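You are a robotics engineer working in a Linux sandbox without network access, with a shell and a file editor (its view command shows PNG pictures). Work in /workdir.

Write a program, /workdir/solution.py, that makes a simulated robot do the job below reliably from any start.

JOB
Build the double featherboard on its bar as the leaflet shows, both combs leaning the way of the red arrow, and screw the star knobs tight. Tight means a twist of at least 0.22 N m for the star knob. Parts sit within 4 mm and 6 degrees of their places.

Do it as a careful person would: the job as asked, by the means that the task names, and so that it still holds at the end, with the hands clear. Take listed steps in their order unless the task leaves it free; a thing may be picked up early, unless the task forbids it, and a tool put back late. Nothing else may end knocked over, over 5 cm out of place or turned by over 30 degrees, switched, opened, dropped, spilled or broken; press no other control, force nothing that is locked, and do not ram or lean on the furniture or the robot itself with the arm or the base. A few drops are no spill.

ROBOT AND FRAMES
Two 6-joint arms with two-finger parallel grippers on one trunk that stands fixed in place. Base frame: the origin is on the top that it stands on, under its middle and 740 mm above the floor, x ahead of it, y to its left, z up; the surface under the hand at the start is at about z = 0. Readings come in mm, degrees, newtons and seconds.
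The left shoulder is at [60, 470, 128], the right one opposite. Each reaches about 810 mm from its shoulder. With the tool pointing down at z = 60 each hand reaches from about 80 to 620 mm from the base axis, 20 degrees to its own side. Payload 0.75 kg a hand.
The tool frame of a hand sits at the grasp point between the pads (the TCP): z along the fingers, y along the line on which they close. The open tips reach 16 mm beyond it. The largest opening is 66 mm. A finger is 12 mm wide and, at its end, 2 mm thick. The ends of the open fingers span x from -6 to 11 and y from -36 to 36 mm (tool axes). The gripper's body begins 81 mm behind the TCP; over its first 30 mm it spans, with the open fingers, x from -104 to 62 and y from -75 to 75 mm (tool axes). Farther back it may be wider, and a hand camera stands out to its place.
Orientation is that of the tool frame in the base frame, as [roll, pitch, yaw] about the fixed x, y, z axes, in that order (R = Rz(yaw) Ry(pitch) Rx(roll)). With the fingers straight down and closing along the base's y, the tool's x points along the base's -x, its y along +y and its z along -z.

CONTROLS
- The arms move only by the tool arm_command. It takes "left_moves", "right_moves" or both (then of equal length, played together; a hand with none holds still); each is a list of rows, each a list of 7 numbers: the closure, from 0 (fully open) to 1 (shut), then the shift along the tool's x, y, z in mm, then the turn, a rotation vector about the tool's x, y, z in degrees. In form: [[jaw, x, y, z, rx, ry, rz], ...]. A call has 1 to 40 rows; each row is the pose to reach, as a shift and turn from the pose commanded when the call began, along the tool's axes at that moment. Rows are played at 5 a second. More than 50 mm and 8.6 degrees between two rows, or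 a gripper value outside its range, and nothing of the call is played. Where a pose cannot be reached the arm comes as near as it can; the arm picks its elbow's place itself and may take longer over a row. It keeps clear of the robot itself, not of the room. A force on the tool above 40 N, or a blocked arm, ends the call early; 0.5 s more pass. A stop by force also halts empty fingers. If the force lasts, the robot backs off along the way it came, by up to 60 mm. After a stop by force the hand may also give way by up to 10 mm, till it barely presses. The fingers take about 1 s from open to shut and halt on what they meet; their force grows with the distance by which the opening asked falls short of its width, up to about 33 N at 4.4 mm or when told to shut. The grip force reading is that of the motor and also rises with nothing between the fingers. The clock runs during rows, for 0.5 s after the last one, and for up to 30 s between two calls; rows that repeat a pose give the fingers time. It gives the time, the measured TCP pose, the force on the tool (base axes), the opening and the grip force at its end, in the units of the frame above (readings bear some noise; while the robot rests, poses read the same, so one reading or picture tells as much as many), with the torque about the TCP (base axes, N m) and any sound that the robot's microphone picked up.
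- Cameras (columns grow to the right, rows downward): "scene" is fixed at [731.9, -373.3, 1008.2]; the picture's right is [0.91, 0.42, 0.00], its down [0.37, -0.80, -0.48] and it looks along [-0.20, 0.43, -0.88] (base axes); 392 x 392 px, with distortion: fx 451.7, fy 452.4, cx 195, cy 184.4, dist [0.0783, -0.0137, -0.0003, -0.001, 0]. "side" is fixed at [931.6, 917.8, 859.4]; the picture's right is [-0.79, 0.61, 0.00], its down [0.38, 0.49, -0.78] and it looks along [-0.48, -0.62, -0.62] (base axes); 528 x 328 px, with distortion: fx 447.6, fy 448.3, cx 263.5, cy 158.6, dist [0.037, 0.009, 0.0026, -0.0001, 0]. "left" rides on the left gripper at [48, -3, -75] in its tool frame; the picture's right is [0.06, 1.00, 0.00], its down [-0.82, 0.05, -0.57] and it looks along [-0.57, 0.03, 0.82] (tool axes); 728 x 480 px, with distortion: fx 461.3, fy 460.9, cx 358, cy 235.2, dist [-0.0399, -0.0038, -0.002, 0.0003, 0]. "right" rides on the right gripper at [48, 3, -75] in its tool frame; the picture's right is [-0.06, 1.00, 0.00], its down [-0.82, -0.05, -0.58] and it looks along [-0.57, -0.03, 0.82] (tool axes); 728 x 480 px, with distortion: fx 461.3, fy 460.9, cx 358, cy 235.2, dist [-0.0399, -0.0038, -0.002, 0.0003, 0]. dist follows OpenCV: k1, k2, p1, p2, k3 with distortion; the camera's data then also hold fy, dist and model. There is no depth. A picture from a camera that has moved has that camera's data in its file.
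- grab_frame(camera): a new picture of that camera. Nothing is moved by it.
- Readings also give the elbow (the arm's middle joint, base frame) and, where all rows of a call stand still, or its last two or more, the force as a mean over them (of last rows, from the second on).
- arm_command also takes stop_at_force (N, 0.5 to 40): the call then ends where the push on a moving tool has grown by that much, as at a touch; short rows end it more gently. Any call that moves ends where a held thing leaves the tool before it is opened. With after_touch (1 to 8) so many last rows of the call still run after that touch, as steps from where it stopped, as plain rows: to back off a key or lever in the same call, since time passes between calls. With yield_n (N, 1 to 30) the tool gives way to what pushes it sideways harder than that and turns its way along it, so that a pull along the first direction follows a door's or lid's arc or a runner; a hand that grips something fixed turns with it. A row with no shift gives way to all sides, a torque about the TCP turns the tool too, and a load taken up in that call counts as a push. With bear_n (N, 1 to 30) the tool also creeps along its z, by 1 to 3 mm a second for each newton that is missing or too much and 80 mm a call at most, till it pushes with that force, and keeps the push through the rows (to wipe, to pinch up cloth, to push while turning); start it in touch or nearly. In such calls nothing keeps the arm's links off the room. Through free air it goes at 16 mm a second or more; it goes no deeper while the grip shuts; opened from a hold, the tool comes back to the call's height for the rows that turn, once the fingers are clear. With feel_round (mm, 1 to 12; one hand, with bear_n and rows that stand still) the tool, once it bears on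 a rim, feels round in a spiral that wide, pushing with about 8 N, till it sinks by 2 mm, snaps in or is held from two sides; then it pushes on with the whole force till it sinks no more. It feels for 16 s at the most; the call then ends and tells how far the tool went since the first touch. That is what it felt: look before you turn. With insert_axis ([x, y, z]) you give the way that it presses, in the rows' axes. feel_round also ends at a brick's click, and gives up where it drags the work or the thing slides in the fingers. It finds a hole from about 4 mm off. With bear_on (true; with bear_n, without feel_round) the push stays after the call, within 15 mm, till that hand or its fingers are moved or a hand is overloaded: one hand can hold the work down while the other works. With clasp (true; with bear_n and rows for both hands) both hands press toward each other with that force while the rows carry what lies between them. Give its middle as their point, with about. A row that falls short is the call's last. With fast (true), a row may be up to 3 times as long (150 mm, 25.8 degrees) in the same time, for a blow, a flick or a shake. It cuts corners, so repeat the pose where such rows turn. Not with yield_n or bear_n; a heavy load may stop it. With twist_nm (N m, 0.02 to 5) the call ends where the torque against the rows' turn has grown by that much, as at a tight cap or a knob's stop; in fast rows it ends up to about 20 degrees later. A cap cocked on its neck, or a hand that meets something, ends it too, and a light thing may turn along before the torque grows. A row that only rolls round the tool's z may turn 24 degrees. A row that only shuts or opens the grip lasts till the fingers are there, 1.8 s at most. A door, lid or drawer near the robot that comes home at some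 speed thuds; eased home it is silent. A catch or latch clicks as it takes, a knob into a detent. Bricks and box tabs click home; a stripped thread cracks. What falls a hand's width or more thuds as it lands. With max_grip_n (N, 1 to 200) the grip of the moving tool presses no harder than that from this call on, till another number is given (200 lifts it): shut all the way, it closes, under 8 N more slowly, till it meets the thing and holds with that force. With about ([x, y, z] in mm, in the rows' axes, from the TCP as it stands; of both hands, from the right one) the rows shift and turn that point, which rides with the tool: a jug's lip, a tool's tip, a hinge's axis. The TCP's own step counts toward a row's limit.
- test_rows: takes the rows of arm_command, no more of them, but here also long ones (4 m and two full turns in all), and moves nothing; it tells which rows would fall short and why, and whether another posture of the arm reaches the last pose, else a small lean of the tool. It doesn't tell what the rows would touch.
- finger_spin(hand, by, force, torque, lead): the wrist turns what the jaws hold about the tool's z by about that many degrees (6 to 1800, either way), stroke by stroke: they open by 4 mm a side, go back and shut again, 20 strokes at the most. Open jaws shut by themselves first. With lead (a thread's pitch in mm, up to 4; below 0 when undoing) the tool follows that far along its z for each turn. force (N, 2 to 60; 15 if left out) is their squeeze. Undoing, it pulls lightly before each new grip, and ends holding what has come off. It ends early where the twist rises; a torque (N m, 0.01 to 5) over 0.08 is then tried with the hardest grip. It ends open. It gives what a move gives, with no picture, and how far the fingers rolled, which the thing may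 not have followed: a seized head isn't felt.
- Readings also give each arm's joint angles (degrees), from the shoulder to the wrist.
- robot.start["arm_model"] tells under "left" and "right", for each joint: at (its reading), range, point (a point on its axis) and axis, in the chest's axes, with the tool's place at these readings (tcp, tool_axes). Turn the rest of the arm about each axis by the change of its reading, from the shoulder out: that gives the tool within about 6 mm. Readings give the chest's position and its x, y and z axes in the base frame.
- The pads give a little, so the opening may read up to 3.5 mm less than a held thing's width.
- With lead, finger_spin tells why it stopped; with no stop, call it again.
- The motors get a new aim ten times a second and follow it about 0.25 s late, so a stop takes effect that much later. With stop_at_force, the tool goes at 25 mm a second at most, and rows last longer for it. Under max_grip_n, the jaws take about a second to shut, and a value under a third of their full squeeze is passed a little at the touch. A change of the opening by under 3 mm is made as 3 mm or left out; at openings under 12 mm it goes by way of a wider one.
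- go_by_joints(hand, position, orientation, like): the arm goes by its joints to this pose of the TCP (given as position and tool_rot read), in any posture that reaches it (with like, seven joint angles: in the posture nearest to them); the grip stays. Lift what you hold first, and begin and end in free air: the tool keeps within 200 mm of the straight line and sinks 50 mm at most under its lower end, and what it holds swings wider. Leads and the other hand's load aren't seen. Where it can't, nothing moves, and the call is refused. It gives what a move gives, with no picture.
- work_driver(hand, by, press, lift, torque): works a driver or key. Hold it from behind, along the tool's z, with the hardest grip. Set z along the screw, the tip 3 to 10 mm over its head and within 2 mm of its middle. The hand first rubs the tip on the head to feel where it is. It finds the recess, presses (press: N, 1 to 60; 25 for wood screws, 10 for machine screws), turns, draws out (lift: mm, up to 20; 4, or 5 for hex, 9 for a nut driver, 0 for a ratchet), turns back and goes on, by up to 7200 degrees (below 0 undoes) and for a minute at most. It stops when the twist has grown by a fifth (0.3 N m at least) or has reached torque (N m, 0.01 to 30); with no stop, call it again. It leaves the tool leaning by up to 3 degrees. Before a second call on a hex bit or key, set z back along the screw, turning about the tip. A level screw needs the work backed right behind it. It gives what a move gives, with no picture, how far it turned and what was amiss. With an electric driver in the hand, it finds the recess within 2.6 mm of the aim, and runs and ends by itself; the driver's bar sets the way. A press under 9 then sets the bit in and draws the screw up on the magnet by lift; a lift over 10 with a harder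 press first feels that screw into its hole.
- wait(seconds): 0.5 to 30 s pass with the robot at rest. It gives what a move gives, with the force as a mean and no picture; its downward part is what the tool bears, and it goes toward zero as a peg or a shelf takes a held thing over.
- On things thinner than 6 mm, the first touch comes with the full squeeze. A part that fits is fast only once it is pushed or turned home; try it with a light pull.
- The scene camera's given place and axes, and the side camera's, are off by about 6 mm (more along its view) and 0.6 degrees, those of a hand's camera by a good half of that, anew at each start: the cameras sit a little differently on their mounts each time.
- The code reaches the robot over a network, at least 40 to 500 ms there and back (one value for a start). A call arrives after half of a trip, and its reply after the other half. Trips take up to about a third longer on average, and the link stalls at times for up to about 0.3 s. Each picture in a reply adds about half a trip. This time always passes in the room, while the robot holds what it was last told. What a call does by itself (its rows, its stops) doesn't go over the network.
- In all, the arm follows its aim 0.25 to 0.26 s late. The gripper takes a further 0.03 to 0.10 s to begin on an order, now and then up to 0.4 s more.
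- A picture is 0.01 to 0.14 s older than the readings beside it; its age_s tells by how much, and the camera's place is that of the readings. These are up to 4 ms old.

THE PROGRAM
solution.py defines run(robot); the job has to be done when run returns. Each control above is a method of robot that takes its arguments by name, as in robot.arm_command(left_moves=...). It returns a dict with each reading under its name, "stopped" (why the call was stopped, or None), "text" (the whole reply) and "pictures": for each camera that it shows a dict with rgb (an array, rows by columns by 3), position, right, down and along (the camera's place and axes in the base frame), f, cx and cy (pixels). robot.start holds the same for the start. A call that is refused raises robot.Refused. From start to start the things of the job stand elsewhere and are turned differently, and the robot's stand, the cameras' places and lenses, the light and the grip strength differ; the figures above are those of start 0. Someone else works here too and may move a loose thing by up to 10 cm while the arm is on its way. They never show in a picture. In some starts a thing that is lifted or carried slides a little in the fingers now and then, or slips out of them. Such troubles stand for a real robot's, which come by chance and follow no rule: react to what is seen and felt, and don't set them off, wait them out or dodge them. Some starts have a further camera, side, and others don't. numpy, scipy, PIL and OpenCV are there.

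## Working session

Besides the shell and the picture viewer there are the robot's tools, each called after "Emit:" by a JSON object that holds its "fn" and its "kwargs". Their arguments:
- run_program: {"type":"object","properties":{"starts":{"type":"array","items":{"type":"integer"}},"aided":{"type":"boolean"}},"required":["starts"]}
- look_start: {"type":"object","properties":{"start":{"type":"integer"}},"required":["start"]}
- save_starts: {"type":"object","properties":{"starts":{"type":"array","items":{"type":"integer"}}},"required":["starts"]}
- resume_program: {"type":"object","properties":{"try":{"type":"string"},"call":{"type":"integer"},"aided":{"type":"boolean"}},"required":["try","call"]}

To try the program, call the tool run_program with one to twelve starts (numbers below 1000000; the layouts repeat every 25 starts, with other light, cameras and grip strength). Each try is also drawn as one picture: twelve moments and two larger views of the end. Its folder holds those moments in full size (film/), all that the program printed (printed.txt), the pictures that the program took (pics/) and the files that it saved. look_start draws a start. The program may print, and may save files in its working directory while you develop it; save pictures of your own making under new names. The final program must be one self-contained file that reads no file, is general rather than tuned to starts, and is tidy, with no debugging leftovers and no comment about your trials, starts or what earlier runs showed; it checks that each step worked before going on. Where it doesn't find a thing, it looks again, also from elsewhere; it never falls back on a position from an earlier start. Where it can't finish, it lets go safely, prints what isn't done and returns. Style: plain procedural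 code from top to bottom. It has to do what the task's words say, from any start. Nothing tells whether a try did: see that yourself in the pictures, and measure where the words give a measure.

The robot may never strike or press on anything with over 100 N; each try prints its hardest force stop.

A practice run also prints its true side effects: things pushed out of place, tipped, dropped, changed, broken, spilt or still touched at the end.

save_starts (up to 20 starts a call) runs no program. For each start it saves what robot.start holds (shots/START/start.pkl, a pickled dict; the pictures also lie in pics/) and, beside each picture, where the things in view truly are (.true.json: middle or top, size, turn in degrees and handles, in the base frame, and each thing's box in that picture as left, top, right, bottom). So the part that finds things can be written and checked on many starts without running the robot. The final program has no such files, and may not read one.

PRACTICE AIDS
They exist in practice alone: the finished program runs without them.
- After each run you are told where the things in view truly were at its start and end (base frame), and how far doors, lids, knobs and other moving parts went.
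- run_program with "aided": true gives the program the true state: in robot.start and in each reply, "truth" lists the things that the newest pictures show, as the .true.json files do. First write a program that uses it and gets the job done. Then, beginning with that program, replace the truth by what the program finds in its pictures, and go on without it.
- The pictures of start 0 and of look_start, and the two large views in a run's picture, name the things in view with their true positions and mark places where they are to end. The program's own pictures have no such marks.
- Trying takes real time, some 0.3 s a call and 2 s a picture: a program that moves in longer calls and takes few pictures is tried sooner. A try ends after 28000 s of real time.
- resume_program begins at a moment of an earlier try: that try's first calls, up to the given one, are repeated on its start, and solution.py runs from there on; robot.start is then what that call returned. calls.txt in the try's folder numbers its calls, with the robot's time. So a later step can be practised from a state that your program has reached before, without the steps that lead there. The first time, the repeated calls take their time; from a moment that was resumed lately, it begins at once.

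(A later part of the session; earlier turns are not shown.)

```bash
cd /workdir && sed -n 1050,1400p solution.py
```

```text
    mat, points = of_kind("mat")[0]["pose"], outline(kind)
    for p in sorted(mat_points(40), key=lambda p: np.linalg.norm(p - near)):
        for yaw in range(0, 360, 30) if kind == "comb" else (0,):
            P = frame(p, (0, 0, yaw))
            inside = (np.abs(apply(inverse(mat) @ P, points)[:, :2]) < [410, 150]).all()
            if inside and distances(apply(P, points), walls).min() > 25:
                yield P


def stopover(kind, takes, gives, near, walls):
    """A spot on the mat to which one grip can bring a part and from which another takes it on."""
    base, free, plans = grips(kind), [0] if kind == "comb" else ANY_SPIN, []
    firsts, lasts = [[key for hand in HANDS for side in (1, -1) for key in
                      sorted([k for k in o if k[::2] == (hand, side)], key=lambda k: base[k] + o[k][0])[:3]]
                     for o in (takes, gives)]
    for P in free_spots(kind, near, walls):
        for key, (cost, to) in options_at(kind, P, free, walls, on_mat, firsts).items():
            for last, (more, _) in options_at(kind, to, SPINS[kind], walls, on_mat, lasts).items():
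                plans.append((4 + 0.5 * (takes[key][0] + cost) + base[last] + more + gives[last][0], key, to))
        if len(plans) > 60:
            break
    return plans


def plan_move(kind, things, places):
    """Which of the parts to take to which of the places, with which grip, and whether by way of the mat."""
    base, free, bar = grips(kind), [0] if kind == "comb" else ANY_SPIN, bar_pose()
    takes = [options_at(kind, t["pose"], SPINS[kind], obstacles(others(t)), on_mat, base) for t in things]
    if kind == "knob" and not any(takes):
        takes = [options_at(kind, t["pose"], range(0, 360, 9), obstacles(others(t)), on_mat, base) for t in things]
    walls = obstacles([other for other in others(None) if all(other is not t for t in things)])
    gives = [options_at(kind, bar @ S, free, walls, on_studs(bar @ S), base) for S in places]
    pairs = {(i, j): min([(base[key] + take[key][0] + give[key][0], key, give[key][1]) for key in take if key in give]
                         + [(HOPELESS, (), None)]) for i, take in enumerate(takes) for j, give in enumerate(gives)}
    # The more awkward knob goes first, since a knob on its stud leaves the hands less room.
    first = 0.99 if kind == "knob" and all(takes) else 1.01
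    i, j = min(pairs, key=lambda a: first * pairs[a][0]
               + min([pairs[b][0] for b in pairs if a[0] != b[0] and a[1] != b[1]], default=0))
    (cost, key, to), thing, place = pairs[i, j], things[i], places[j]
    if cost > 11 and takes[i] and gives[j]:
        near = 0.7 * thing["pose"][:3, 3] + 0.3 * to_bar(place)[:3, 3]
        for plan in stopover(kind, takes[i], gives[j], near, obstacles(others(thing))):
            if plan[0] < cost:
                (cost, key, to), place = plan, None
    if cost == HOPELESS:
        raise RuntimeError(f"no grip brings a {kind} to its place")
    return {"thing": thing, "hand": key[0], "grip": grip_pose(kind, *key[1:], lies_flat(kind, thing["pose"])),
            "place": place, "spin": inverse(thing["pose"]) @ takes[i][key][1], "to": inverse(bar) @ to}


def landing(hand, kind, G, rest, near, walls):
    """A pose on the mat, tilted like rest, in which a hand with grip G can lay a part down; None if there is none.

    A part that stays on its side is best not pointed away from the arm, which could then not stand it up.
    """
    for spot in islice(free_spots(kind, near, walls), 60):
        out = rot((0, 0, bearing(spot[:3, 3] - ARM[hand]["shoulder"])))[:, 0]
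        poses = [A @ rest for A in turned(spot, [0] if kind == "comb" else ANY_SPIN)]
        costs = [cost_of(hand, on_mat(raised(P, 6) @ G), GRIP[kind][2], walls) + 3 * max(0, P[:3, 2] @ out)
                 for P in poses]
        if min(costs) < 4:
            return poses[np.argmin(costs)]
    return None


def rightings(hand, kind, P, walls):
    """The ways in which a hand can take a fallen part and tilt it: cost, grip, and the part's pose before and after.

    Where the part cannot be stood up at once, a knob is laid on its edge, or else the part is only moved.
    """
    centre, axis = apply(P, (0, 0, 15 if kind == "knob" else 9)), P[:3, 2]
    height = max(centre[2] - MAT_TOP, 9)
    for heading in bearing(centre - ARM[hand]["shoulder"]) + np.arange(-90, 91, 15):
        # The closing fingers turn the part square to them, if it is nearly so.
        skew = wrap(heading - bearing(axis), 180) * (abs(axis[2]) < 0.95)
        A = frame(centre, (0, 0, skew * (abs(skew) < 25))) @ shifted(P, -centre)
        forward, across = rot((0, 0, heading))[:, :2].T
        tilt = np.degrees(np.arctan2(A[:3, 2] @ forward, axis[2]))
        aims = {0: 0, 180: 0} if kind == "spacer" else {0: 0} if abs(axis[2]) < 0.3 else {0: 0, 90: 6, -90: 6}
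        changes = [(0, 12)] + [(wrap(tilt - aim), more) for aim, more in aims.items() if abs(skew) < 25]
        for lean in range(-50, 61, 5):
            beyond = min(10, (height - 3 - 5.5 * abs(np.sin(np.radians(lean)))) / np.cos(np.radians(lean)))
            T = leaning((*centre[:2], MAT_TOP + height), heading, lean) @ frame((0, 0, beyond - 16))
            cost = cost_of(hand, on_mat(T), GRIP[kind][2], walls) + abs(skew) / 20 + (lean / 40) ** 2
            for change, more in changes:
                if cost < np.inf and abs(lean + change) < 62:
                    after = resting(kind, frame(turn=-change * across) @ A)
                    yield cost + more + ((lean + change) / 40) ** 2, inverse(A) @ T, A, after


def plan_righting(thing):
    """A move that stands a fallen part up, or brings it a step nearer to that."""
    kind, P, walls = thing["kind"], thing["pose"], obstacles(others(thing))
    ways = sorted([(*way, hand) for hand in HANDS for way in rightings(hand, kind, P, walls)], key=lambda way: way[0])
    for _, G, before, after, hand in ways[:20]:
        shoulder = ARM[hand]["shoulder"]
        to = landing(hand, kind, G, after, shoulder + 400 * rot((0, 0, bearing(P[:3, 3] - shoulder)))[:, 0], walls)
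        if to is not None:
            return {"thing": thing, "hand": hand, "grip": G, "place": None, "spin": inverse(P) @ before,
                    "to": inverse(bar_pose()) @ to}
    raise RuntimeError(f"no grip takes a fallen {kind}")


def to_bar(S):
    """A pose given in the bar's frame, in the base frame."""
    return bar_pose() @ S


def knob_grip(foot, heading, lean, side):
    """Tool pose on a knob whose lobe stands to the left of the heading (side 1) or to its right."""
    return frame(foot, (0, 0, heading)) @ frame((1.2, 0, 0), (0, 0, 90 - 90 * side)) @ grip_pose("knob", lean, side)


def plan_strokes(knob):
    """The hand, lean, last heading and length of the strokes that best turn a knob on its stud."""
    walls, plans, foot = obstacles(others(knob)), [], knob["pose"][:3, 3]
    for hand in HANDS:
        headings = bearing(foot - ARM[hand]["shoulder"]) + np.arange(-108, 109, 12)
        for lean in range(10, 51, 5):
            poses = [knob_grip(foot, heading, lean, 1) for heading in headings]
            costs = [cost_of(hand, [raised(T, -4), backed(T)], GRIP["knob"][2], walls, 0) for T in poses]
            plans += [(abs(lean - 22) / 15 + max(costs[k:k + n + 1]) + 2.5 * (n == 3), hand, lean, headings[k], 12 * n)
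                      for n in (3, 6) for k in range(len(headings) - n)]
    if min(plans)[0] == np.inf:
        raise RuntimeError("no hand can turn a knob")
    return min(plans)[1:]


# ---------------------------------------------------------------- getting about and looking

LIFTS = sorted([(a, b) for a in (0, 5, 10, 18, 30) for b in (0, 5, 10, 18, 30)], key=sum)
# Views that show each arm's errors: the thing, the distance, and the hand's turn, lean and roll.
SURVEY = [("comb", 380, 0, 0, 0), ("comb", 240, 0, 0, 70), ("comb", 240, 0, 0, -70), ("spacer", 220, 35, 25, 0),
          ("washer", 220, -35, 25, 0), ("knob", 230, 0, 0, 0), ("bar", 340, 0, 0, 0), ("bar", 260, -35, 25, 0),
          ("bar", 260, 35, 25, 0), ("bar", 260, 0, 10, 60), ("bar", 260, 0, 10, -60)]


def travel(robot, hand, q):
    """Swing to joint angles q, lifting the arm on the way as far as the things below it need."""
    if np.abs(q - ARM[hand]["goal"]).max() < 0.5:
        return
    arm, walls, ways = ARM[hand], obstacles(others(None)), []
    for first, last in LIFTS:
        stops = [arm["goal"], arm["goal"] - np.eye(6)[1] * first, q - np.eye(6)[1] * last, q]
        legs = [joint_line(a, b) for a, b in zip(stops, stops[1:])]
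        way = np.array([arm["goal"]] + sum(legs, []))
        gaps = np.array([room(hand, p, max(arm["width"], 66 * (1 - arm["jaw"])), walls, arm["load"]) for p in way])
        gone = 1.5 * np.r_[0, np.abs(np.diff(way, axis=0))[:, :3].sum(1).cumsum()][:, None]
        wanted = np.minimum(25, np.minimum(gaps[0] + gone, gaps[-1] + gone[-1] - gone))
        ways.append(((wanted - gaps).max(), legs))
        if ways[-1][0] < 2:
            break
    for leg in min(ways, key=lambda way: way[0])[1]:
        follow(robot, hand, leg)


def parked(hand):
    side = 1 if hand == "left" else -1
    return joints_for(hand, leaning((280, 560 * side, 280), 20 * side, 0))


def park(robot, hand):
    travel(robot, hand, parked(hand))


def go(robot, hand, T, opening):
    park(robot, HANDS[1 - HANDS.index(hand)])
    ARM[hand]["jaw"] = 1 - opening / 66
    travel(robot, hand, joints_for_true(hand, T))


def look(robot, hand):
    stay(robot, hand)
    pic = hand_picture(hand, robot.grab_frame(camera=hand)["pictures"][hand])
    sight_all(pic)
    return pic


def look_at(robot, hand, p, far, turn=0, lean=0, roll=0):
    """Take a hand picture of a point, leaning further as the reach needs; None if it is out of reach."""
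    walls, heading = obstacles(others(None)), bearing(p - ARM[hand]["shoulder"]) + turn
    for more in range(0, 50, 5):
        T = leaning(p, heading, lean + more, roll) @ frame((0.36 * far - 48, 0, 75 - 0.933 * far))
        if cost_of(hand, [T], 66, walls, 30) < 4.5:
            go(robot, hand, T, 66)
            return look(robot, hand)
    return None


def nearest_first(p):
    return sorted(HANDS, key=lambda hand: np.linalg.norm(p - ARM[hand]["shoulder"]))


def look_round(robot, thing, distance):
    """Pictures of a thing from one side after another."""
    p = thing["pose"][:3, 3]
    near, far = nearest_first(p)
    for hand, further, turn, lean in ((near, 0, 0, 0), (near, 40, 30, 15), (far, 0, 0, 0), (near, 40, -30, 15)):
        pic = look_at(robot, hand, p, distance + further, turn, lean)
        if pic:
            yield pic


def visit(robot, thing):
    """Look for a thing at its place and round about, and from close by if it may have fallen over."""
    free = "place" not in thing
    seen = any(shows(pic, thing) or free and sight(pic, thing, 120) for pic in look_round(robot, thing, 260))
    if free and thing["kind"] in TILTS:
        return (any(sight_lie([pic], thing) for pic in look_round(robot, thing, 160))
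                or sight_lie(list(look_round(robot, thing, 260)), thing) or seen)
    return seen


def look_from_afar(robot, camera):
    for hand in HANDS:
        park(robot, hand)
    if camera in robot.start["pictures"]:
        take_stock(robot.grab_frame(camera=camera)["pictures"][camera])


def sweep(robot, kind):
    """Search the whole mat with the hand cameras for one more part of a kind."""
    for turn in (0, 30):
        for x in (-280, -90, 90, 280):
            p = apply(of_kind("mat")[0]["pose"], (x, 0, 0))
            pic = look_at(robot, nearest_first(p)[0], p, 360, turn)
            for height in [MAT_TOP, PEG_TOP if kind == "washer" else MAT_TOP, MAT_TOP] if pic else []:
                thing = add_from(pic, kind, height)
                if thing and sight(pic, thing) and visit(robot, thing):
                    return
                if thing:
                    thing["kind"] = "blot"


def find(robot, kind):
    """See to it that the map holds every part of a kind, each one seen by a hand camera."""
    for source in ("scene", "side", "hands", "hands", None):
        for thing in of_kind(kind):
            if "view" not in thing and not visit(robot, thing):
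                thing["kind"] = "blot"
        if len(of_kind(kind)) == STOCK[kind]:
            break
        if source == "hands":
            sweep(robot, kind)
        elif source:
            look_from_afar(robot, source)
    for blot in of_kind("blot"):
        forget(blot)
    if len(of_kind(kind)) < STOCK[kind]:
        raise RuntimeError(f"a {kind} is not to be found")


def survey(robot):
    """Find the things, and learn from pictures of them where the hands truly are."""
    for camera in ("scene", "side", "scene"):
        if len(THINGS) < sum(STOCK.values()):
            look_from_afar(robot, camera)
    if not all(of_kind(kind) for kind in ("mat", "leaflet", "bar")):
        raise RuntimeError("the mat, the leaflet or the bar is not to be found")
    for hand in HANDS:
        for kind, *view in SURVEY:
            places = [thing["pose"][:3, 3] + 10 * UP for thing in of_kind(kind) or of_kind("bar")]
            look_at(robot, hand, min(places, key=lambda p: np.linalg.norm(p - ARM[hand]["shoulder"])), *view)
    for kind in ("bar", "comb", "spacer", "washer", "knob"):
        find(robot, kind)


# ---------------------------------------------------------------- handling parts

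# The leaflet's steps: the kind, the height of its foot over the mat, and the height at which it is let go.
STEPS = {"the lower comb": ("comb", 9.6, 9.6), "the spacers": ("spacer", 27.6, 27.6),
         "the upper comb": ("comb", 45.6, 45.6), "the washers": ("washer", 63.6, 74.5),
         "the star knobs": ("knob", 74, 74)}
NUDGES = [(0, 0), (0, 0), (2, 0), (-2, 0), (0, 2), (0, -2), (2, 2), (-2, -2), (2, -2), (-2, 2), (4, 0), (-4, 0)]
# How a part may have slid and tilted between the pads.
SLIDES = sorted([(x, z, tilt) for x in range(-9, 10, 3) for z in range(-6, 7, 3)
                 for tilt in (0, -4, 4, -8, 8, -14, 14, -24, 24) if tilt == 0 or abs(x) + abs(z) < 4],
                key=np.linalg.norm)
TROUBLES = (RuntimeError, ValueError, cv2.error)


def in_bar(T):
    return inverse(bar_pose()) @ T


def holds(hand, part):
    """Whether the opening fits a part's width; a fallen one may be held any way round."""
    width = GRIP[part["kind"]][3]
    return abs(ARM[hand]["width"] - width) < (0.7 * width if part.get("fallen") else 3)


def load_pose(hand):
    return where(hand) @ ARM[hand]["load"]["pose"]


def check_load(robot, hand):
    """Measure how the part lies in the fingers."""
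    pic, load = look(robot, hand), ARM[hand]["load"]
    if not holds(hand, load):
        raise RuntimeError(f"a {load['kind']} has left the fingers")
    if load["fallen"]:
        return pic
    tool, hiding = true_pose(hand, pic["view"]["q"]), [] if load["kind"] == "washer" else pic["fingers"][:2]
    starts = [tool @ frame((x, 0, z + 9), (0, tilt, 0)) @ frame((0, 0, -9)) @ load["pose"] for x, z, tilt in SLIDES]
    fit = best_fit(pic, load["kind"], starts, [3, 1, 3, 1, 5, 1.5], cover(dict(pic, fingers=hiding), of_kind("bar")))
    if fit["share"] > 0.5 and abs(gap_between(tool @ load["pose"], fit["pose"])[1]) < 3.5:
        load["pose"] = inverse(tool) @ fit["pose"]
    load["match"] = max(load["match"], fit["share"])
    return pic


def close_in(robot, hand, T):
    """Bring the open fingers down along the tool onto a grip; gives the offset in the aim."""
    ARM[hand]["engaged"] = True
    offset = creep(robot, hand, [backed(T, by) for by in (44, 40, 36, 32, 28)], np.zeros(3))
    for by in (26, 24, 22):
        if abs(gap_between(T, where(hand))[1]) > 1:
            offset = creep(robot, hand, [backed(T, by)], offset)
    for by, allowed in ((20, 0), (16, 0), (12, 0), (8, 0), (4, 0), (0, 2), (0, 2), (0, 2.5), (0, 3), (0, 3.5)):
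        offset = creep(robot, hand, [backed(T, by)], offset)
        miss = gap_between(backed(T, by), where(hand))[:3]
        if np.linalg.norm(miss) < allowed:
            return offset
        if miss[2] < -5 or np.linalg.norm(miss) > 9:
            break
    raise RuntimeError("something keeps the fingers from a grip")


def pick_up(robot, plan):
    """Take the part as planned; tells False if it is no longer where the plan has it."""
    hand, thing, kind = plan["hand"], plan["thing"], plan["thing"]["kind"]
    planned = thing["pose"] @ plan["spin"] @ plan["grip"]
    go(robot, hand, backed(planned), GRIP[kind][2])
    if not shows(look(robot, hand), thing) and not visit(robot, thing):
        forget(thing)
        return False
    P = thing["pose"] @ plan["spin"]
    if np.abs(gap_between(planned, P @ plan["grip"])).max() > 5:
        return False
    go(robot, hand, backed(planned), GRIP[kind][2])
    close_in(robot, hand, P @ plan["grip"])
    if lies_flat(kind, P):
        glide(robot, hand, raised(goal(hand), -PINCH - 3), 2)
    set_jaw(robot, hand, 0, 5)
    slid = gap_between(P @ plan["grip"], where(hand)) * [1, 0, 1, 0, 1, 0]
    load = {"kind": kind, "pose": inverse(moved_by(plan["grip"], slid)), "fallen": has_fallen(thing), "match": 0}
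    if not holds(hand, load):
        raise RuntimeError(f"the fingers have missed a {kind}")
    ARM[hand]["load"] = load
    forget(thing)
    if kind == "washer" and not lies_flat(kind, P):
```

```bash
cd /workdir && sed -n 1400,1700p solution.py
```

```text
    if kind == "washer" and not lies_flat(kind, P):
        add("peg", frame((*P[:2, 3], MAT_TOP)), np.ones(6))
    glide(robot, hand, raised(goal(hand), 25), 5)
    check_load(robot, hand)
    return True


def let_go(robot, hand, opening):
    """Open the fingers and draw them back along the tool."""
    set_jaw(robot, hand, opening)
    ARM[hand]["load"], T = None, goal(hand)
    glide(robot, hand, backed(T, 20), 5)
    glide(robot, hand, backed(T))
    ARM[hand]["engaged"] = False


def set_down(robot, hand, P):
    """Lay the held part on the mat, or as near to it as the fingertips allow."""
    load = ARM[hand]["load"]
    tips = np.vstack([(FINGER + [0, GRIP[load["kind"]][2] / 2, 0]) * [1, side, 1] for side in (1, -1)])
    P = raised(P, max(0, MAT_TOP - apply(P @ inverse(load["pose"]), tips)[:, 2].min()))
    go(robot, hand, raised(P, 25) @ inverse(load["pose"]), 0)
    check_load(robot, hand)
    poses = [raised(P, z) @ inverse(load["pose"]) for z in (20, 16, 12, 8, 4, 1, -1)]
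    creep(robot, hand, poses, np.zeros(3), load["pose"][:3, 3])
    at = load_pose(hand)
    let_go(robot, hand, GRIP[load["kind"]][2])
    THINGS.append({"kind": load["kind"]})
    put_on_mat(THINGS[-1], at @ frame(turn=(180, 0, 0)) if load["kind"] == "spacer" and P[2, 2] < -0.5 else at, 2)
    look(robot, hand)


def holding_at(hand, S, z):
    """Tool pose that holds the part at pose S in the bar's frame, but at height z."""
    return to_bar(raised(S, z - S[2, 3])) @ inverse(ARM[hand]["load"]["pose"])


def stir(robot, hand, T, radius):
    """Rub round in two small circles, so that a chamfer can catch."""
    ring = [shifted(T, rot((0, 0, a))[:, 0] * radius) for a in range(60, 721, 60)]
    follow(robot, hand, [joints_for_true(hand, A) for A in ring + [raised(T, -1)]])


def find_studs(robot, hand, S):
    """Lower the held part onto the tips of the studs; gives the aim's offset if it has gone on, else None."""
    point = ARM[hand]["load"]["pose"][:3, 3]
    offset = creep(robot, hand, [holding_at(hand, S, STUD_TOP + z) for z in (24, 20, 16)], np.zeros(3), point)
    sight_tip(check_load(robot, hand))
    point = ARM[hand]["load"]["pose"][:3, 3]
    offset = creep(robot, hand, [holding_at(hand, S, STUD_TOP + z) for z in (12, 9, 6, 3)], offset, point)
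    for depth, radius in ((1, 0), (5, 0), (7, 0), (8, 2), (9, 3.5)):
        T = holding_at(hand, S, STUD_TOP - depth)
        if radius:
            stir(robot, hand, shifted(T, offset), radius)
        else:
            glide(robot, hand, shifted(T, offset), 2)
        if in_bar(load_pose(hand))[2, 3] < STUD_TOP - 3.5:
            check_load(robot, hand)
            return offset if in_bar(load_pose(hand))[2, 3] < STUD_TOP - 2.5 else None
        offset = offset + 0.5 * (apply(T, point) - apply(where(hand), point)) * [1, 1, 0]
    return None


def slide_on(robot, hand, S):
    """Slide the held part over the studs down to pose S in the bar's frame."""
    go(robot, hand, holding_at(hand, S, STUD_TOP + HOVER), 0)
    check_load(robot, hand)
    if ARM[hand]["load"]["match"] < 0.55:
        raise RuntimeError(f"a {ARM[hand]['load']['kind']} lies askew in the fingers")
    for nudge in NUDGES:
        offset = find_studs(robot, hand, shifted(S, (*nudge, 0)))
        if offset is not None:
            break
        glide(robot, hand, raised(goal(hand), 33), 4)
    else:
        raise RuntimeError(f"a {ARM[hand]['load']['kind']} does not go onto the studs")
    T = shifted(holding_at(hand, S, S[2, 3] - 1), offset)
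    glide(robot, hand, T, 3)
    for depth in (3, 6):
        if in_bar(load_pose(hand))[2, 3] > S[2, 3] + 2:
            stir(robot, hand, raised(T, -depth), 1.5)


def sits(robot, kind, place, height, yaw=0, hand=None):
    """Whether the pictures show a part in this place, where the map then holds it."""
    P = to_bar(frame((*place[:2, 3], height), (0, 0, yaw)))
    sigma = [0.6, 1.2, 0.3, 0.2, 0.2, 1.5] if kind == "comb" else [0.5, 0.5, 1, 0.5, 0.5, 4 if hand else 20]
    thing = add(kind, P, sigma)
    thing["place"] = place
    seen = hand and shows(look(robot, hand), thing) or visit(robot, thing)
    if seen and np.abs(gap_between(P, thing["pose"])[:3]).max() < 3:
        return True
    forget(thing)
    return False


def move_part(robot, kind, places, height):
    """Take a loose part to one of the places or to a spot on the way there; a fallen one is stood up first."""
    fallen = [thing for thing in loose(kind) if has_fallen(thing)]
    plan = plan_righting(fallen[0]) if fallen else plan_move(kind, loose(kind), places)
    hand = plan["hand"]
    if not pick_up(robot, plan):
        return
    if plan["place"] is None:
        set_down(robot, hand, to_bar(plan["to"]))
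        return
    slide_on(robot, hand, plan["to"])
    yaw = bearing(in_bar(load_pose(hand))[:3, 0])
    let_go(robot, hand, GRIP[kind][2])
    if not sits(robot, kind, plan["place"], height, yaw, hand):
        raise RuntimeError(f"a {kind} does not sit in its place")


def recover(robot):
    """Leave both hands empty and clear of the work."""
    for hand in HANDS:
        arm = ARM[hand]
        if arm["load"] and holds(hand, arm["load"]):
            kind, G, at = arm["load"]["kind"], inverse(arm["load"]["pose"]), load_pose(hand)
            glide(robot, hand, raised(goal(hand), max(0, STUD_TOP + HOVER - in_bar(at)[2, 3])), 4)
            rest = resting(kind, at) if arm["load"]["fallen"] else np.eye(4)
            P = landing(hand, kind, G, rest, at[:3, 3], obstacles(others(None)))
            if P is None:
                raise RuntimeError(f"there is no room to lay down a {kind}")
            set_down(robot, hand, P)
        elif arm["engaged"]:
            arm["goal"] = arm["q"]
            let_go(robot, hand, np.clip(arm["width"] + 14, 40, 66))


# ---------------------------------------------------------------- screwing

KNOB_HOME, PITCH = 66.5, 1.25
# Torque in N m, beyond the joints' friction, that is aimed at, and that will do where the grip gives way.
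TIGHT, TIGHT_ENOUGH = 0.4, 0.3


def twist(hand, foot):
    """The torque, in N m, with which the hand turns clockwise about the upright through a point."""
    reply, lever = ARM[hand]["reply"], (where(hand)[:3, 3] - foot) / 1000
    return reply[hand + "_wrist_torque"][2] + np.cross(lever, reply[hand + "_wrist_force"])[2]


def sweep_round(robot, hand, grip, a, b, step):
    """Carry the tool round the stud from heading a to heading b."""
    headings = np.linspace(a, b, int(np.ceil(abs(b - a) / step)) + 1)[1:]
    follow(robot, hand, [joints_for_true(hand, grip(heading)) for heading in headings])


def stroke(robot, hand, foot, grip, start, end, frictions):
    """Turn the gripped knob while feeling the torque; tells whether it has come tight."""
    heading, extra, peak, width = start, 0, 0, ARM[hand]["width"]
    near_home = in_bar(frame(foot))[2, 3] < KNOB_HOME + 2
    while heading > end:
        to = max(end, heading - (4 if extra > 0.1 else 18 if near_home else 80))
        sweep_round(robot, hand, grip, heading, to, 2 if extra > 0.1 else 7)
        heading, extra = to, twist(hand, foot) - np.median(frictions)
        peak = max(peak, extra)
        if extra < 0.1:
            frictions.append(twist(hand, foot))
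        if extra > TIGHT or peak > TIGHT_ENOUGH and (extra < peak - 0.08 or abs(ARM[hand]["width"] - width) > 1.5):
            return True
    return False


def turn_knob(robot, knob, hand, lean, end, length, frictions):
    """Give a knob up to eight strokes and let go; tells whether it has come tight."""
    opening, offset, tight = GRIP["knob"][2], None, False
    foot, yaw = np.r_[to_bar(knob["place"])[:2, 3], knob["pose"][2, 3]], bearing(knob["pose"][:3, 0])
    for _ in range(8):
        start = end + length + 6 - (end + length + 6 - yaw) % 36
        side = 1 if abs(wrap(start - yaw, 72)) < 18 else -1
        if offset is None:
            glide(robot, hand, backed(knob_grip(foot, start, lean, side)))
            offset = close_in(robot, hand, knob_grip(foot, start, lean, side)) * UP
        else:
            sweep_round(robot, hand, lambda h: knob_grip(foot + offset, h, lean, side), end, start, 7)
        set_jaw(robot, hand, 0)
        if not holds(hand, knob):
            break
        tight = stroke(robot, hand, foot, lambda h: knob_grip(foot + offset - 1.5 * UP, h, lean, side),
                       start, end, frictions)
        gone = wrap(start - bearing((where(hand) @ inverse(knob_grip(foot, 0, lean, side)))[:3, 0]))
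        yaw, foot = yaw - gone, foot - UP * PITCH * gone / 360
        put(knob, frame(foot, (0, 0, yaw)), [0.4, 0.4, 1, 0.5, 0.5, 4])
        if tight:
            break
        set_jaw(robot, hand, opening, 2)
    let_go(robot, hand, opening)
    return tight


def screw_tight(robot, knob):
    """Screw a knob down its stud until it is tight, and see that it has come home."""
    hand, lean, end, length = plan_strokes(knob)
    frictions, tight = [0.07] * 5, False
    go(robot, hand, backed(knob_grip(knob["pose"][:3, 3], end + length, lean, 1)), GRIP["knob"][2])
    for _ in range(20):
        if not shows(look(robot, hand), knob) or np.abs(in_bar(knob["pose"]) - knob["place"])[:2, 3].max() > 3:
            del knob["view"]
            raise RuntimeError("a knob is not to be seen on its stud")
        if tight and in_bar(knob["pose"])[2, 3] < KNOB_HOME + 1.5:
            knob["tight"] = True
            return
        tight = turn_knob(robot, knob, hand, lean, end, length, frictions)
    raise RuntimeError("a knob does not come home")


# ---------------------------------------------------------------- the job

def do_step(robot, kind, height, release):
    """Fit the one comb or the two other parts of a step; a knob is screwed tight at once."""
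    places = [frame((x, -SLOT_Y * (kind == "comb"), release)) for x in ((0,) if kind == "comb" else (STUD, -STUD))]
    upset, troubles = False, []
    for _ in range(24):
        try:
            if upset:
                recover(robot)
            empty = [S for S in places if not any(np.array_equal(thing.get("place"), S) for thing in of_kind(kind))]
            if upset and len(of_kind(kind)) < STOCK[kind]:
                empty = [S for S in empty if not sits(robot, kind, S, height)]
            upset = False
            find(robot, kind)
            slack = [knob for knob in of_kind("knob") if "place" in knob and "tight" not in knob]
            if slack:
                screw_tight(robot, slack[0])
            elif empty:
                move_part(robot, kind, empty, height)
            else:
                return
        except (*TROUBLES, robot.Refused) as trouble:
            print("Trouble:", trouble)
            upset, troubles = True, troubles + [str(trouble)]
            if troubles.count(troubles[-1]) > 5:
                break
            for thing in loose(kind):
                thing.pop("view", None)
    raise RuntimeError(f"a {kind} could not be fitted")


def draw_back(robot):
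    """Lay down whatever is still held and park both hands clear of the work."""
    for _ in range(3):
        try:
            recover(robot)
            for hand in HANDS:
                park(robot, hand)
            return
        except (*TROUBLES, robot.Refused) as trouble:
            print("Trouble in drawing the hands back:", trouble)


def run(robot):
    for store in (THINGS, MARKS, VIEWS):
        store.clear()
    DOUBT["all"] = np.diag(np.tile(ERROR_SIGMA, 2) ** 2)
    for hand in HANDS:
        set_up_arm(hand, robot.start)
    to_do = list(STEPS)
    try:
        for hand in HANDS:
            anchor(robot, hand, parked(hand))
        survey(robot)
        while to_do:
            do_step(robot, *STEPS[to_do[0]])
            to_do.pop(0)
        print("The featherboard is built and both knobs are tight.")
    except (*TROUBLES, robot.Refused) as trouble:
        print(f"Giving up, as {trouble}. Not done: {', '.join(to_do)}.")
    draw_back(robot)
```

Emit:
{"fn": "run_program", "kwargs": {"starts": [206,207,208,209,210,211,212,213,214,215,216,217]}}

```text
start 206: the program ran to its end; ended at 1623 s after 897 calls; force stops 0; side effects: none; picture: runs/040_start206/film.png
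truly, at the start (base frame, mm): ash featherboard middle [420.0, -302.0, 18.0], turned -60.0 degrees; ash featherboard middle [369.0, 291.0, 18.0], turned -73.0 degrees; walnut spacer middle [558.0, -313.0, 18.0], turned -18.0 degrees; thick brass washer middle [530.0, -265.0, 21.0], turned 90.0 degrees; walnut spacer middle [483.0, 292.0, 18.0], turned 99.0 degrees; thick brass washer middle [530.0, 255.0, 21.0], turned 90.0 degrees; star knob middle [638.0, -289.0, 20.0], turned -38.0 degrees; star knob middle [557.0, 152.0, 20.0], turned -21.0 degrees; featherboard leaflet middle [186.0, -99.0, 133.0], turned 95.0 degrees; mitre slot bar middle [455.0, -5.0, 49.0], turned 90.0 degrees; featherboard kit board middle [500.0, -5.0, 12.0], turned 90.0 degrees
truly, at the end (base frame, mm): ash featherboard middle [449.0, -5.0, 27.0], turned 90.0 degrees; ash featherboard middle [450.0, -5.0, 63.0], turned 90.0 degrees; walnut spacer middle [456.0, -50.0, 45.0], turned 11.0 degrees; thick brass washer middle [455.0, -51.0, 74.0], turned 117.0 degrees; walnut spacer middle [455.0, 40.0, 45.0], turned 85.0 degrees; thick brass washer middle [456.0, 40.0, 74.0], turned 86.0 degrees; star knob middle [456.0, -51.0, 86.0], turned -39.0 degrees; star knob middle [456.0, 39.0, 86.0], turned -55.0 degrees
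The featherboard is built and both knobs are tight.

start 207: the program ran to its end; ended at 1458 s after 907 calls; force stops 0; side effects: none; picture: runs/040_start207/film.png
truly, at the start (base frame, mm): ash featherboard middle [438.0, -255.0, 18.0], turned -14.0 degrees; ash featherboard middle [476.0, 359.0, 18.0], turned 7.0 degrees; walnut spacer middle [441.0, -145.0, 18.0], turned -31.0 degrees; thick brass washer middle [580.0, -215.0, 21.0], turned 90.0 degrees; walnut spacer middle [599.0, 258.0, 18.0], turned -91.0 degrees; thick brass washer middle [580.0, 305.0, 21.0], turned 90.0 degrees; star knob middle [651.0, 50.0, 20.0], turned 166.0 degrees; star knob middle [622.0, 351.0, 20.0], turned 173.0 degrees; featherboard leaflet middle [210.0, -15.0, 133.0], turned 100.0 degrees; mitre slot bar middle [505.0, 45.0, 49.0], turned 90.0 degrees; featherboard kit board middle [550.0, 45.0, 12.0], turned 90.0 degrees
truly, at the end (base frame, mm): ash featherboard middle [500.0, 44.0, 63.0], turned 91.0 degrees; ash featherboard middle [498.0, 45.0, 27.0], turned 90.0 degrees; walnut spacer middle [506.0, -1.0, 45.0], turned -31.0 degrees; thick brass washer middle [506.0, -1.0, 74.0], turned 106.0 degrees; walnut spacer middle [506.0, 89.0, 45.0], turned -121.0 degrees; thick brass washer middle [505.0, 89.0, 74.0], turned 60.0 degrees; star knob middle [504.0, 0.0, 86.0], turned 161.0 degrees; star knob middle [505.0, 90.0, 86.0], turned 123.0 degrees
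The featherboard is built and both knobs are tight.

start 208: the program ran to its end; ended at 1742 s after 968 calls; force stops 0; side effects: none; picture: runs/040_start208/film.png
truly, at the start (base frame, mm): ash featherboard middle [440.0, -138.0, 18.0], turned -82.0 degrees; ash featherboard middle [433.0, 337.0, 18.0], turned -177.0 degrees; walnut spacer middle [567.0, -272.0, 18.0], turned 83.0 degrees; thick brass washer middle [580.0, -215.0, 21.0], turned 90.0 degrees; walnut spacer middle [436.0, 231.0, 18.0], turned 26.0 degrees; thick brass washer middle [580.0, 305.0, 21.0], turned 90.0 degrees; star knob middle [703.0, -229.0, 20.0], turned 167.0 degrees; star knob middle [713.0, 94.0, 20.0], turned -14.0 degrees; featherboard leaflet middle [248.0, -19.0, 133.0], turned 85.0 degrees; mitre slot bar middle [505.0, 45.0, 49.0], turned 90.0 degrees; featherboard kit board middle [550.0, 45.0, 12.0], turned 90.0 degrees
truly, at the end (base frame, mm): ash featherboard middle [499.0, 46.0, 63.0], turned 91.0 degrees; ash featherboard middle [497.0, 46.0, 27.0], turned 90.0 degrees; walnut spacer middle [505.0, 1.0, 45.0], turned 95.0 degrees; thick brass washer middle [506.0, 0.0, 74.0], turned 91.0 degrees; walnut spacer middle [506.0, 90.0, 45.0], turned 10.0 degrees; thick brass washer middle [505.0, 90.0, 74.0], turned 69.0 degrees; star knob middle [504.0, 1.0, 86.0], turned 126.0 degrees; star knob middle [504.0, 89.0, 86.0], turned -121.0 degrees
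The featherboard is built and both knobs are tight.

start 209: the program ran to its end; ended at 1729 s after 917 calls; force stops 0; side effects: none; picture: runs/040_start209/film.png
truly, at the start (base frame, mm): ash featherboard middle [425.0, -183.0, 18.0], turned 80.0 degrees; ash featherboard middle [443.0, 272.0, 18.0], turned -48.0 degrees; walnut spacer middle [513.0, -265.0, 18.0], turned 81.0 degrees; thick brass washer middle [580.0, -215.0, 21.0], turned 90.0 degrees; walnut spacer middle [560.0, 347.0, 18.0], turned -4.0 degrees; thick brass washer middle [580.0, 305.0, 21.0], turned 90.0 degrees; star knob middle [670.0, 163.0, 20.0], turned 116.0 degrees; star knob middle [636.0, -7.0, 20.0], turned 156.0 degrees; featherboard leaflet middle [216.0, -22.0, 133.0], turned 85.0 degrees; mitre slot bar middle [505.0, 45.0, 49.0], turned 90.0 degrees; featherboard kit board middle [550.0, 45.0, 12.0], turned 90.0 degrees
truly, at the end (base frame, mm): ash featherboard middle [499.0, 45.0, 27.0], turned 90.0 degrees; ash featherboard middle [499.0, 46.0, 63.0], turned 89.0 degrees; walnut spacer middle [506.0, 0.0, 45.0], turned 91.0 degrees; thick brass washer middle [505.0, -1.0, 74.0], turned 97.0 degrees; walnut spacer middle [506.0, 89.0, 45.0], turned -31.0 degrees; thick brass washer middle [506.0, 89.0, 74.0], turned 59.0 degrees; star knob middle [506.0, 1.0, 86.0], turned 53.0 degrees; star knob middle [505.0, 91.0, 86.0], turned 118.0 degrees
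The featherboard is built and both knobs are tight.

start 210: the program ran to its end; ended at 1728 s after 936 calls; force stops 0; side effects: none; picture: runs/040_start210/film.png
truly, at the start (base frame, mm): ash featherboard middle [409.0, -226.0, 18.0], turned -69.0 degrees; ash featherboard middle [467.0, 232.0, 18.0], turned 92.0 degrees; walnut spacer middle [535.0, -265.0, 18.0], turned -102.0 degrees; thick brass washer middle [580.0, -215.0, 21.0], turned 90.0 degrees; walnut spacer middle [531.0, 285.0, 18.0], turned -73.0 degrees; thick brass washer middle [580.0, 305.0, 21.0], turned 90.0 degrees; star knob middle [671.0, 8.0, 20.0], turned 129.0 degrees; star knob middle [677.0, -60.0, 20.0], turned 56.0 degrees; featherboard leaflet middle [217.0, 113.0, 133.0], turned 77.0 degrees; mitre slot bar middle [505.0, 45.0, 49.0], turned 90.0 degrees; featherboard kit board middle [550.0, 45.0, 12.0], turned 90.0 degrees
truly, at the end (base frame, mm): ash featherboard middle [500.0, 45.0, 63.0], turned 91.0 degrees; ash featherboard middle [500.0, 44.0, 27.0], turned 90.0 degrees; walnut spacer middle [505.0, -1.0, 45.0], turned -85.0 degrees; thick brass washer middle [506.0, -1.0, 74.0], turned 86.0 degrees; walnut spacer middle [506.0, 89.0, 45.0], turned -105.0 degrees; thick brass washer middle [505.0, 89.0, 74.0], turned 39.0 degrees; star knob middle [506.0, 91.0, 86.0], turned 88.0 degrees; star knob middle [506.0, 0.0, 86.0], turned 37.0 degrees
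Trouble: the right arm was stopped: stopped in row 5 (right hand): the held thing left the tool; the commanded pose is now the measured one
The featherboard is built and both knobs are tight.

start 211: the program ran to its end; ended at 1630 s after 883 calls; force stops 0; side effects: none; picture: runs/040_start211/film.png
truly, at the start (base frame, mm): ash featherboard middle [463.0, -241.0, 18.0], turned 71.0 degrees; ash featherboard middle [437.0, 328.0, 18.0], turned -151.0 degrees; walnut spacer middle [602.0, -276.0, 18.0], turned -52.0 degrees; thick brass washer middle [580.0, -215.0, 21.0], turned 90.0 degrees; walnut spacer middle [580.0, 256.0, 18.0], turned 50.0 degrees; thick brass washer middle [580.0, 305.0, 21.0], turned 90.0 degrees; star knob middle [705.0, 139.0, 20.0], turned -39.0 degrees; star knob middle [681.0, 307.0, 20.0], turned -98.0 degrees; featherboard leaflet middle [214.0, 4.0, 133.0], turned 85.0 degrees; mitre slot bar middle [505.0, 45.0, 49.0], turned 90.0 degrees; featherboard kit board middle [550.0, 45.0, 12.0], turned 90.0 degrees
truly, at the end (base frame, mm): ash featherboard middle [497.0, 45.0, 63.0], turned 89.0 degrees; ash featherboard middle [497.0, 44.0, 27.0], turned 90.0 degrees; walnut spacer middle [505.0, -1.0, 45.0], turned -24.0 degrees; thick brass washer middle [506.0, 0.0, 74.0], turned 105.0 degrees; walnut spacer middle [505.0, 89.0, 45.0], turned 33.0 degrees; thick brass washer middle [506.0, 89.0, 74.0], turned 60.0 degrees; star knob middle [505.0, -2.0, 86.0], turned -94.0 degrees; star knob middle [504.0, 89.0, 86.0], turned -163.0 degrees
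The featherboard is built and both knobs are tight.

start 212: the program ran to its end; ended at 1519 s after 943 calls; force stops 0; side effects: none; picture: runs/040_start212/film.png
truly, at the start (base frame, mm): ash featherboard middle [367.0, -188.0, 18.0], turned -94.0 degrees; ash featherboard middle [388.0, 363.0, 18.0], turned -57.0 degrees; walnut spacer middle [460.0, -134.0, 18.0], turned 63.0 degrees; thick brass washer middle [530.0, -165.0, 21.0], turned 90.0 degrees; walnut spacer middle [480.0, 341.0, 18.0], turned 10.0 degrees; thick brass washer middle [530.0, 355.0, 21.0], turned 90.0 degrees; star knob middle [666.0, 78.0, 20.0], turned -108.0 degrees; star knob middle [626.0, 384.0, 20.0], turned 24.0 degrees; featherboard leaflet middle [179.0, 77.0, 133.0], turned 96.0 degrees; mitre slot bar middle [455.0, 95.0, 49.0], turned 90.0 degrees; featherboard kit board middle [500.0, 95.0, 12.0], turned 90.0 degrees
truly, at the end (base frame, mm): ash featherboard middle [450.0, 95.0, 63.0], turned 90.0 degrees; ash featherboard middle [448.0, 95.0, 27.0], turned 90.0 degrees; walnut spacer middle [456.0, 50.0, 45.0], turned 75.0 degrees; thick brass washer middle [456.0, 50.0, 74.0], turned 157.0 degrees; walnut spacer middle [456.0, 139.0, 45.0], turned -20.0 degrees; thick brass washer middle [456.0, 139.0, 74.0], turned 60.0 degrees; star knob middle [454.0, 49.0, 86.0], turned -164.0 degrees; star knob middle [456.0, 138.0, 86.0], turned -57.0 degrees
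The featherboard is built and both knobs are tight.

start 213: the program ran to its end; ended at 3471 s after 1146 calls; force stops 0; side effects: none; picture: runs/040_start213/film.png
truly, at the start (base frame, mm): ash featherboard middle [397.0, -167.0, 18.0], turned -168.0 degrees; ash featherboard middle [381.0, 371.0, 18.0], turned -169.0 degrees; walnut spacer middle [515.0, -90.0, 18.0], turned 90.0 degrees; thick brass washer middle [530.0, -165.0, 21.0], turned 90.0 degrees; walnut spacer middle [536.0, 314.0, 18.0], turned 173.0 degrees; thick brass washer middle [530.0, 355.0, 21.0], turned 90.0 degrees; star knob middle [581.0, -6.0, 20.0], turned -14.0 degrees; star knob middle [591.0, 57.0, 20.0], turned 21.0 degrees; featherboard leaflet middle [166.0, 111.0, 133.0], turned 91.0 degrees; mitre slot bar middle [455.0, 95.0, 49.0], turned 90.0 degrees; featherboard kit board middle [500.0, 95.0, 12.0], turned 90.0 degrees
truly, at the end (base frame, mm): ash featherboard middle [450.0, 95.0, 64.0], turned 90.0 degrees; ash featherboard middle [448.0, 96.0, 28.0], turned 90.0 degrees; thick brass washer middle [530.0, -165.0, 21.0], turned 90.0 degrees; thick brass washer middle [532.0, 351.0, 23.0], turned 88.0 degrees; star knob middle [581.0, -6.0, 20.0], turned -14.0 degrees; star knob middle [591.0, 57.0, 20.0], turned 21.0 degrees
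Trouble: the right arm was stopped: stopped in row 8 (right hand): the held thing left the tool; the commanded pose is now the measured one
Trouble: a washer is not to be found
Trouble: a washer is not to be found
Trouble: a washer is not to be found
Trouble: a washer is not to be found
Trouble: a washer is not to be found
Trouble: a washer is not to be found
Giving up, as a washer could not be fitted. Not done: the washers, the star knobs.

start 214: the program ran to its end; ended at 1810 s after 948 calls; force stops 0; side effects: none; picture: runs/040_start214/film.png
truly, at the start (base frame, mm): ash featherboard middle [436.0, -158.0, 18.0], turned 159.0 degrees; ash featherboard middle [471.0, 264.0, 18.0], turned -120.0 degrees; walnut spacer middle [542.0, -172.0, 18.0], turned 0.0 degrees; thick brass washer middle [580.0, -215.0, 21.0], turned 90.0 degrees; walnut spacer middle [575.0, 230.0, 18.0], turned 90.0 degrees; thick brass washer middle [580.0, 305.0, 21.0], turned 90.0 degrees; star knob middle [677.0, -204.0, 20.0], turned 7.0 degrees; star knob middle [677.0, -32.0, 20.0], turned 0.0 degrees; featherboard leaflet middle [239.0, 140.0, 133.0], turned 86.0 degrees; mitre slot bar middle [505.0, 45.0, 49.0], turned 90.0 degrees; featherboard kit board middle [550.0, 45.0, 12.0], turned 90.0 degrees
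truly, at the end (base frame, mm): ash featherboard middle [498.0, 44.0, 63.0], turned 91.0 degrees; ash featherboard middle [499.0, 44.0, 27.0], turned 90.0 degrees; walnut spacer middle [506.0, -2.0, 45.0], turned 15.0 degrees; thick brass washer middle [505.0, -1.0, 74.0], turned 105.0 degrees; walnut spacer middle [505.0, 89.0, 45.0], turned 75.0 degrees; thick brass washer middle [506.0, 89.0, 74.0], turned 65.0 degrees; star knob middle [507.0, -1.0, 86.0], turned -7.0 degrees; star knob middle [507.0, 89.0, 86.0], turned 3.0 degrees
The featherboard is built and both knobs are tight.

start 215: the program ran to its end; ended at 1614 s after 933 calls; force stops 0; side effects: none; picture: runs/040_start215/film.png
truly, at the start (base frame, mm): ash featherboard middle [470.0, -344.0, 18.0], turned -46.0 degrees; ash featherboard middle [408.0, 156.0, 18.0], turned 67.0 degrees; walnut spacer middle [429.0, -243.0, 18.0], turned 2.0 degrees; thick brass washer middle [580.0, -315.0, 21.0], turned 90.0 degrees; walnut spacer middle [536.0, 183.0, 18.0], turned 7.0 degrees; thick brass washer middle [580.0, 205.0, 21.0], turned 90.0 degrees; star knob middle [705.0, -132.0, 20.0], turned 39.0 degrees; star knob middle [551.0, 281.0, 20.0], turned -107.0 degrees; featherboard leaflet middle [206.0, -86.0, 133.0], turned 79.0 degrees; mitre slot bar middle [505.0, -55.0, 49.0], turned 90.0 degrees; featherboard kit board middle [550.0, -55.0, 12.0], turned 90.0 degrees
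truly, at the end (base frame, mm): ash featherboard middle [499.0, -54.0, 27.0], turned 91.0 degrees; ash featherboard middle [499.0, -55.0, 63.0], turned 90.0 degrees; walnut spacer middle [505.0, -100.0, 45.0], turned 18.0 degrees; thick brass washer middle [506.0, -100.0, 74.0], turned 125.0 degrees; walnut spacer middle [505.0, -10.0, 45.0], turned -6.0 degrees; thick brass washer middle [505.0, -10.0, 74.0], turned 85.0 degrees; star knob middle [506.0, -100.0, 86.0], turned 16.0 degrees; star knob middle [504.0, -11.0, 86.0], turned -163.0 degrees
Trouble: the right arm was stopped: stopped in row 6 (right hand): the held thing left the tool; the commanded pose is now the measured one
The featherboard is built and both knobs are tight.

start 216: the program ran to its end; ended at 1496 s after 919 calls; force stops 0; side effects: none; picture: runs/040_start216/film.png
truly, at the start (base frame, mm): ash featherboard middle [422.0, -209.0, 18.0], turned 12.0 degrees; ash featherboard middle [449.0, 330.0, 18.0], turned 77.0 degrees; walnut spacer middle [545.0, -98.0, 18.0], turned 68.0 degrees; thick brass washer middle [530.0, -165.0, 21.0], turned 90.0 degrees; walnut spacer middle [549.0, 287.0, 18.0], turned -40.0 degrees; thick brass washer middle [530.0, 355.0, 21.0], turned 90.0 degrees; star knob middle [510.0, 214.0, 20.0], turned -121.0 degrees; star knob middle [652.0, 225.0, 20.0], turned -90.0 degrees; featherboard leaflet middle [192.0, 73.0, 133.0], turned 85.0 degrees; mitre slot bar middle [455.0, 95.0, 49.0], turned 90.0 degrees; featherboard kit board middle [500.0, 95.0, 12.0], turned 90.0 degrees
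truly, at the end (base frame, mm): ash featherboard middle [448.0, 95.0, 63.0], turned 92.0 degrees; ash featherboard middle [450.0, 94.0, 27.0], turned 90.0 degrees; walnut spacer middle [455.0, 50.0, 45.0], turned 100.0 degrees; thick brass washer middle [455.0, 50.0, 74.0], turned 119.0 degrees; walnut spacer middle [456.0, 139.0, 45.0], turned -56.0 degrees; thick brass washer middle [455.0, 139.0, 74.0], turned 64.0 degrees; star knob middle [454.0, 139.0, 86.0], turned -179.0 degrees; star knob middle [454.0, 48.0, 86.0], turned -127.0 degrees
The featherboard is built and both knobs are tight.

start 217: the program ran to its end; ended at 1641 s after 916 calls; force stops 0; side effects: none; picture: runs/040_start217/film.png
truly, at the start (base frame, mm): ash featherboard middle [458.0, -205.0, 18.0], turned 94.0 degrees; ash featherboard middle [462.0, 299.0, 18.0], turned -93.0 degrees; walnut spacer middle [527.0, -203.0, 18.0], turned 76.0 degrees; thick brass washer middle [580.0, -215.0, 21.0], turned 90.0 degrees; walnut spacer middle [530.0, 269.0, 18.0], turned 166.0 degrees; thick brass washer middle [580.0, 305.0, 21.0], turned 90.0 degrees; star knob middle [565.0, -130.0, 20.0], turned 13.0 degrees; star knob middle [669.0, 67.0, 20.0], turned 97.0 degrees; featherboard leaflet middle [225.0, 4.0, 133.0], turned 82.0 degrees; mitre slot bar middle [505.0, 45.0, 49.0], turned 90.0 degrees; featherboard kit board middle [550.0, 45.0, 12.0], turned 90.0 degrees
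truly, at the end (base frame, mm): ash featherboard middle [499.0, 46.0, 27.0], turned 90.0 degrees; ash featherboard middle [500.0, 46.0, 63.0], turned 90.0 degrees; walnut spacer middle [505.0, 1.0, 45.0], turned 90.0 degrees; thick brass washer middle [505.0, 1.0, 74.0], turned 105.0 degrees; walnut spacer middle [505.0, 91.0, 45.0], turned 135.0 degrees; thick brass washer middle [506.0, 91.0, 74.0], turned 60.0 degrees; star knob middle [506.0, 0.0, 86.0], turned -5.0 degrees; star knob middle [506.0, 91.0, 86.0], turned 53.0 degrees
The featherboard is built and both knobs are tight.
```

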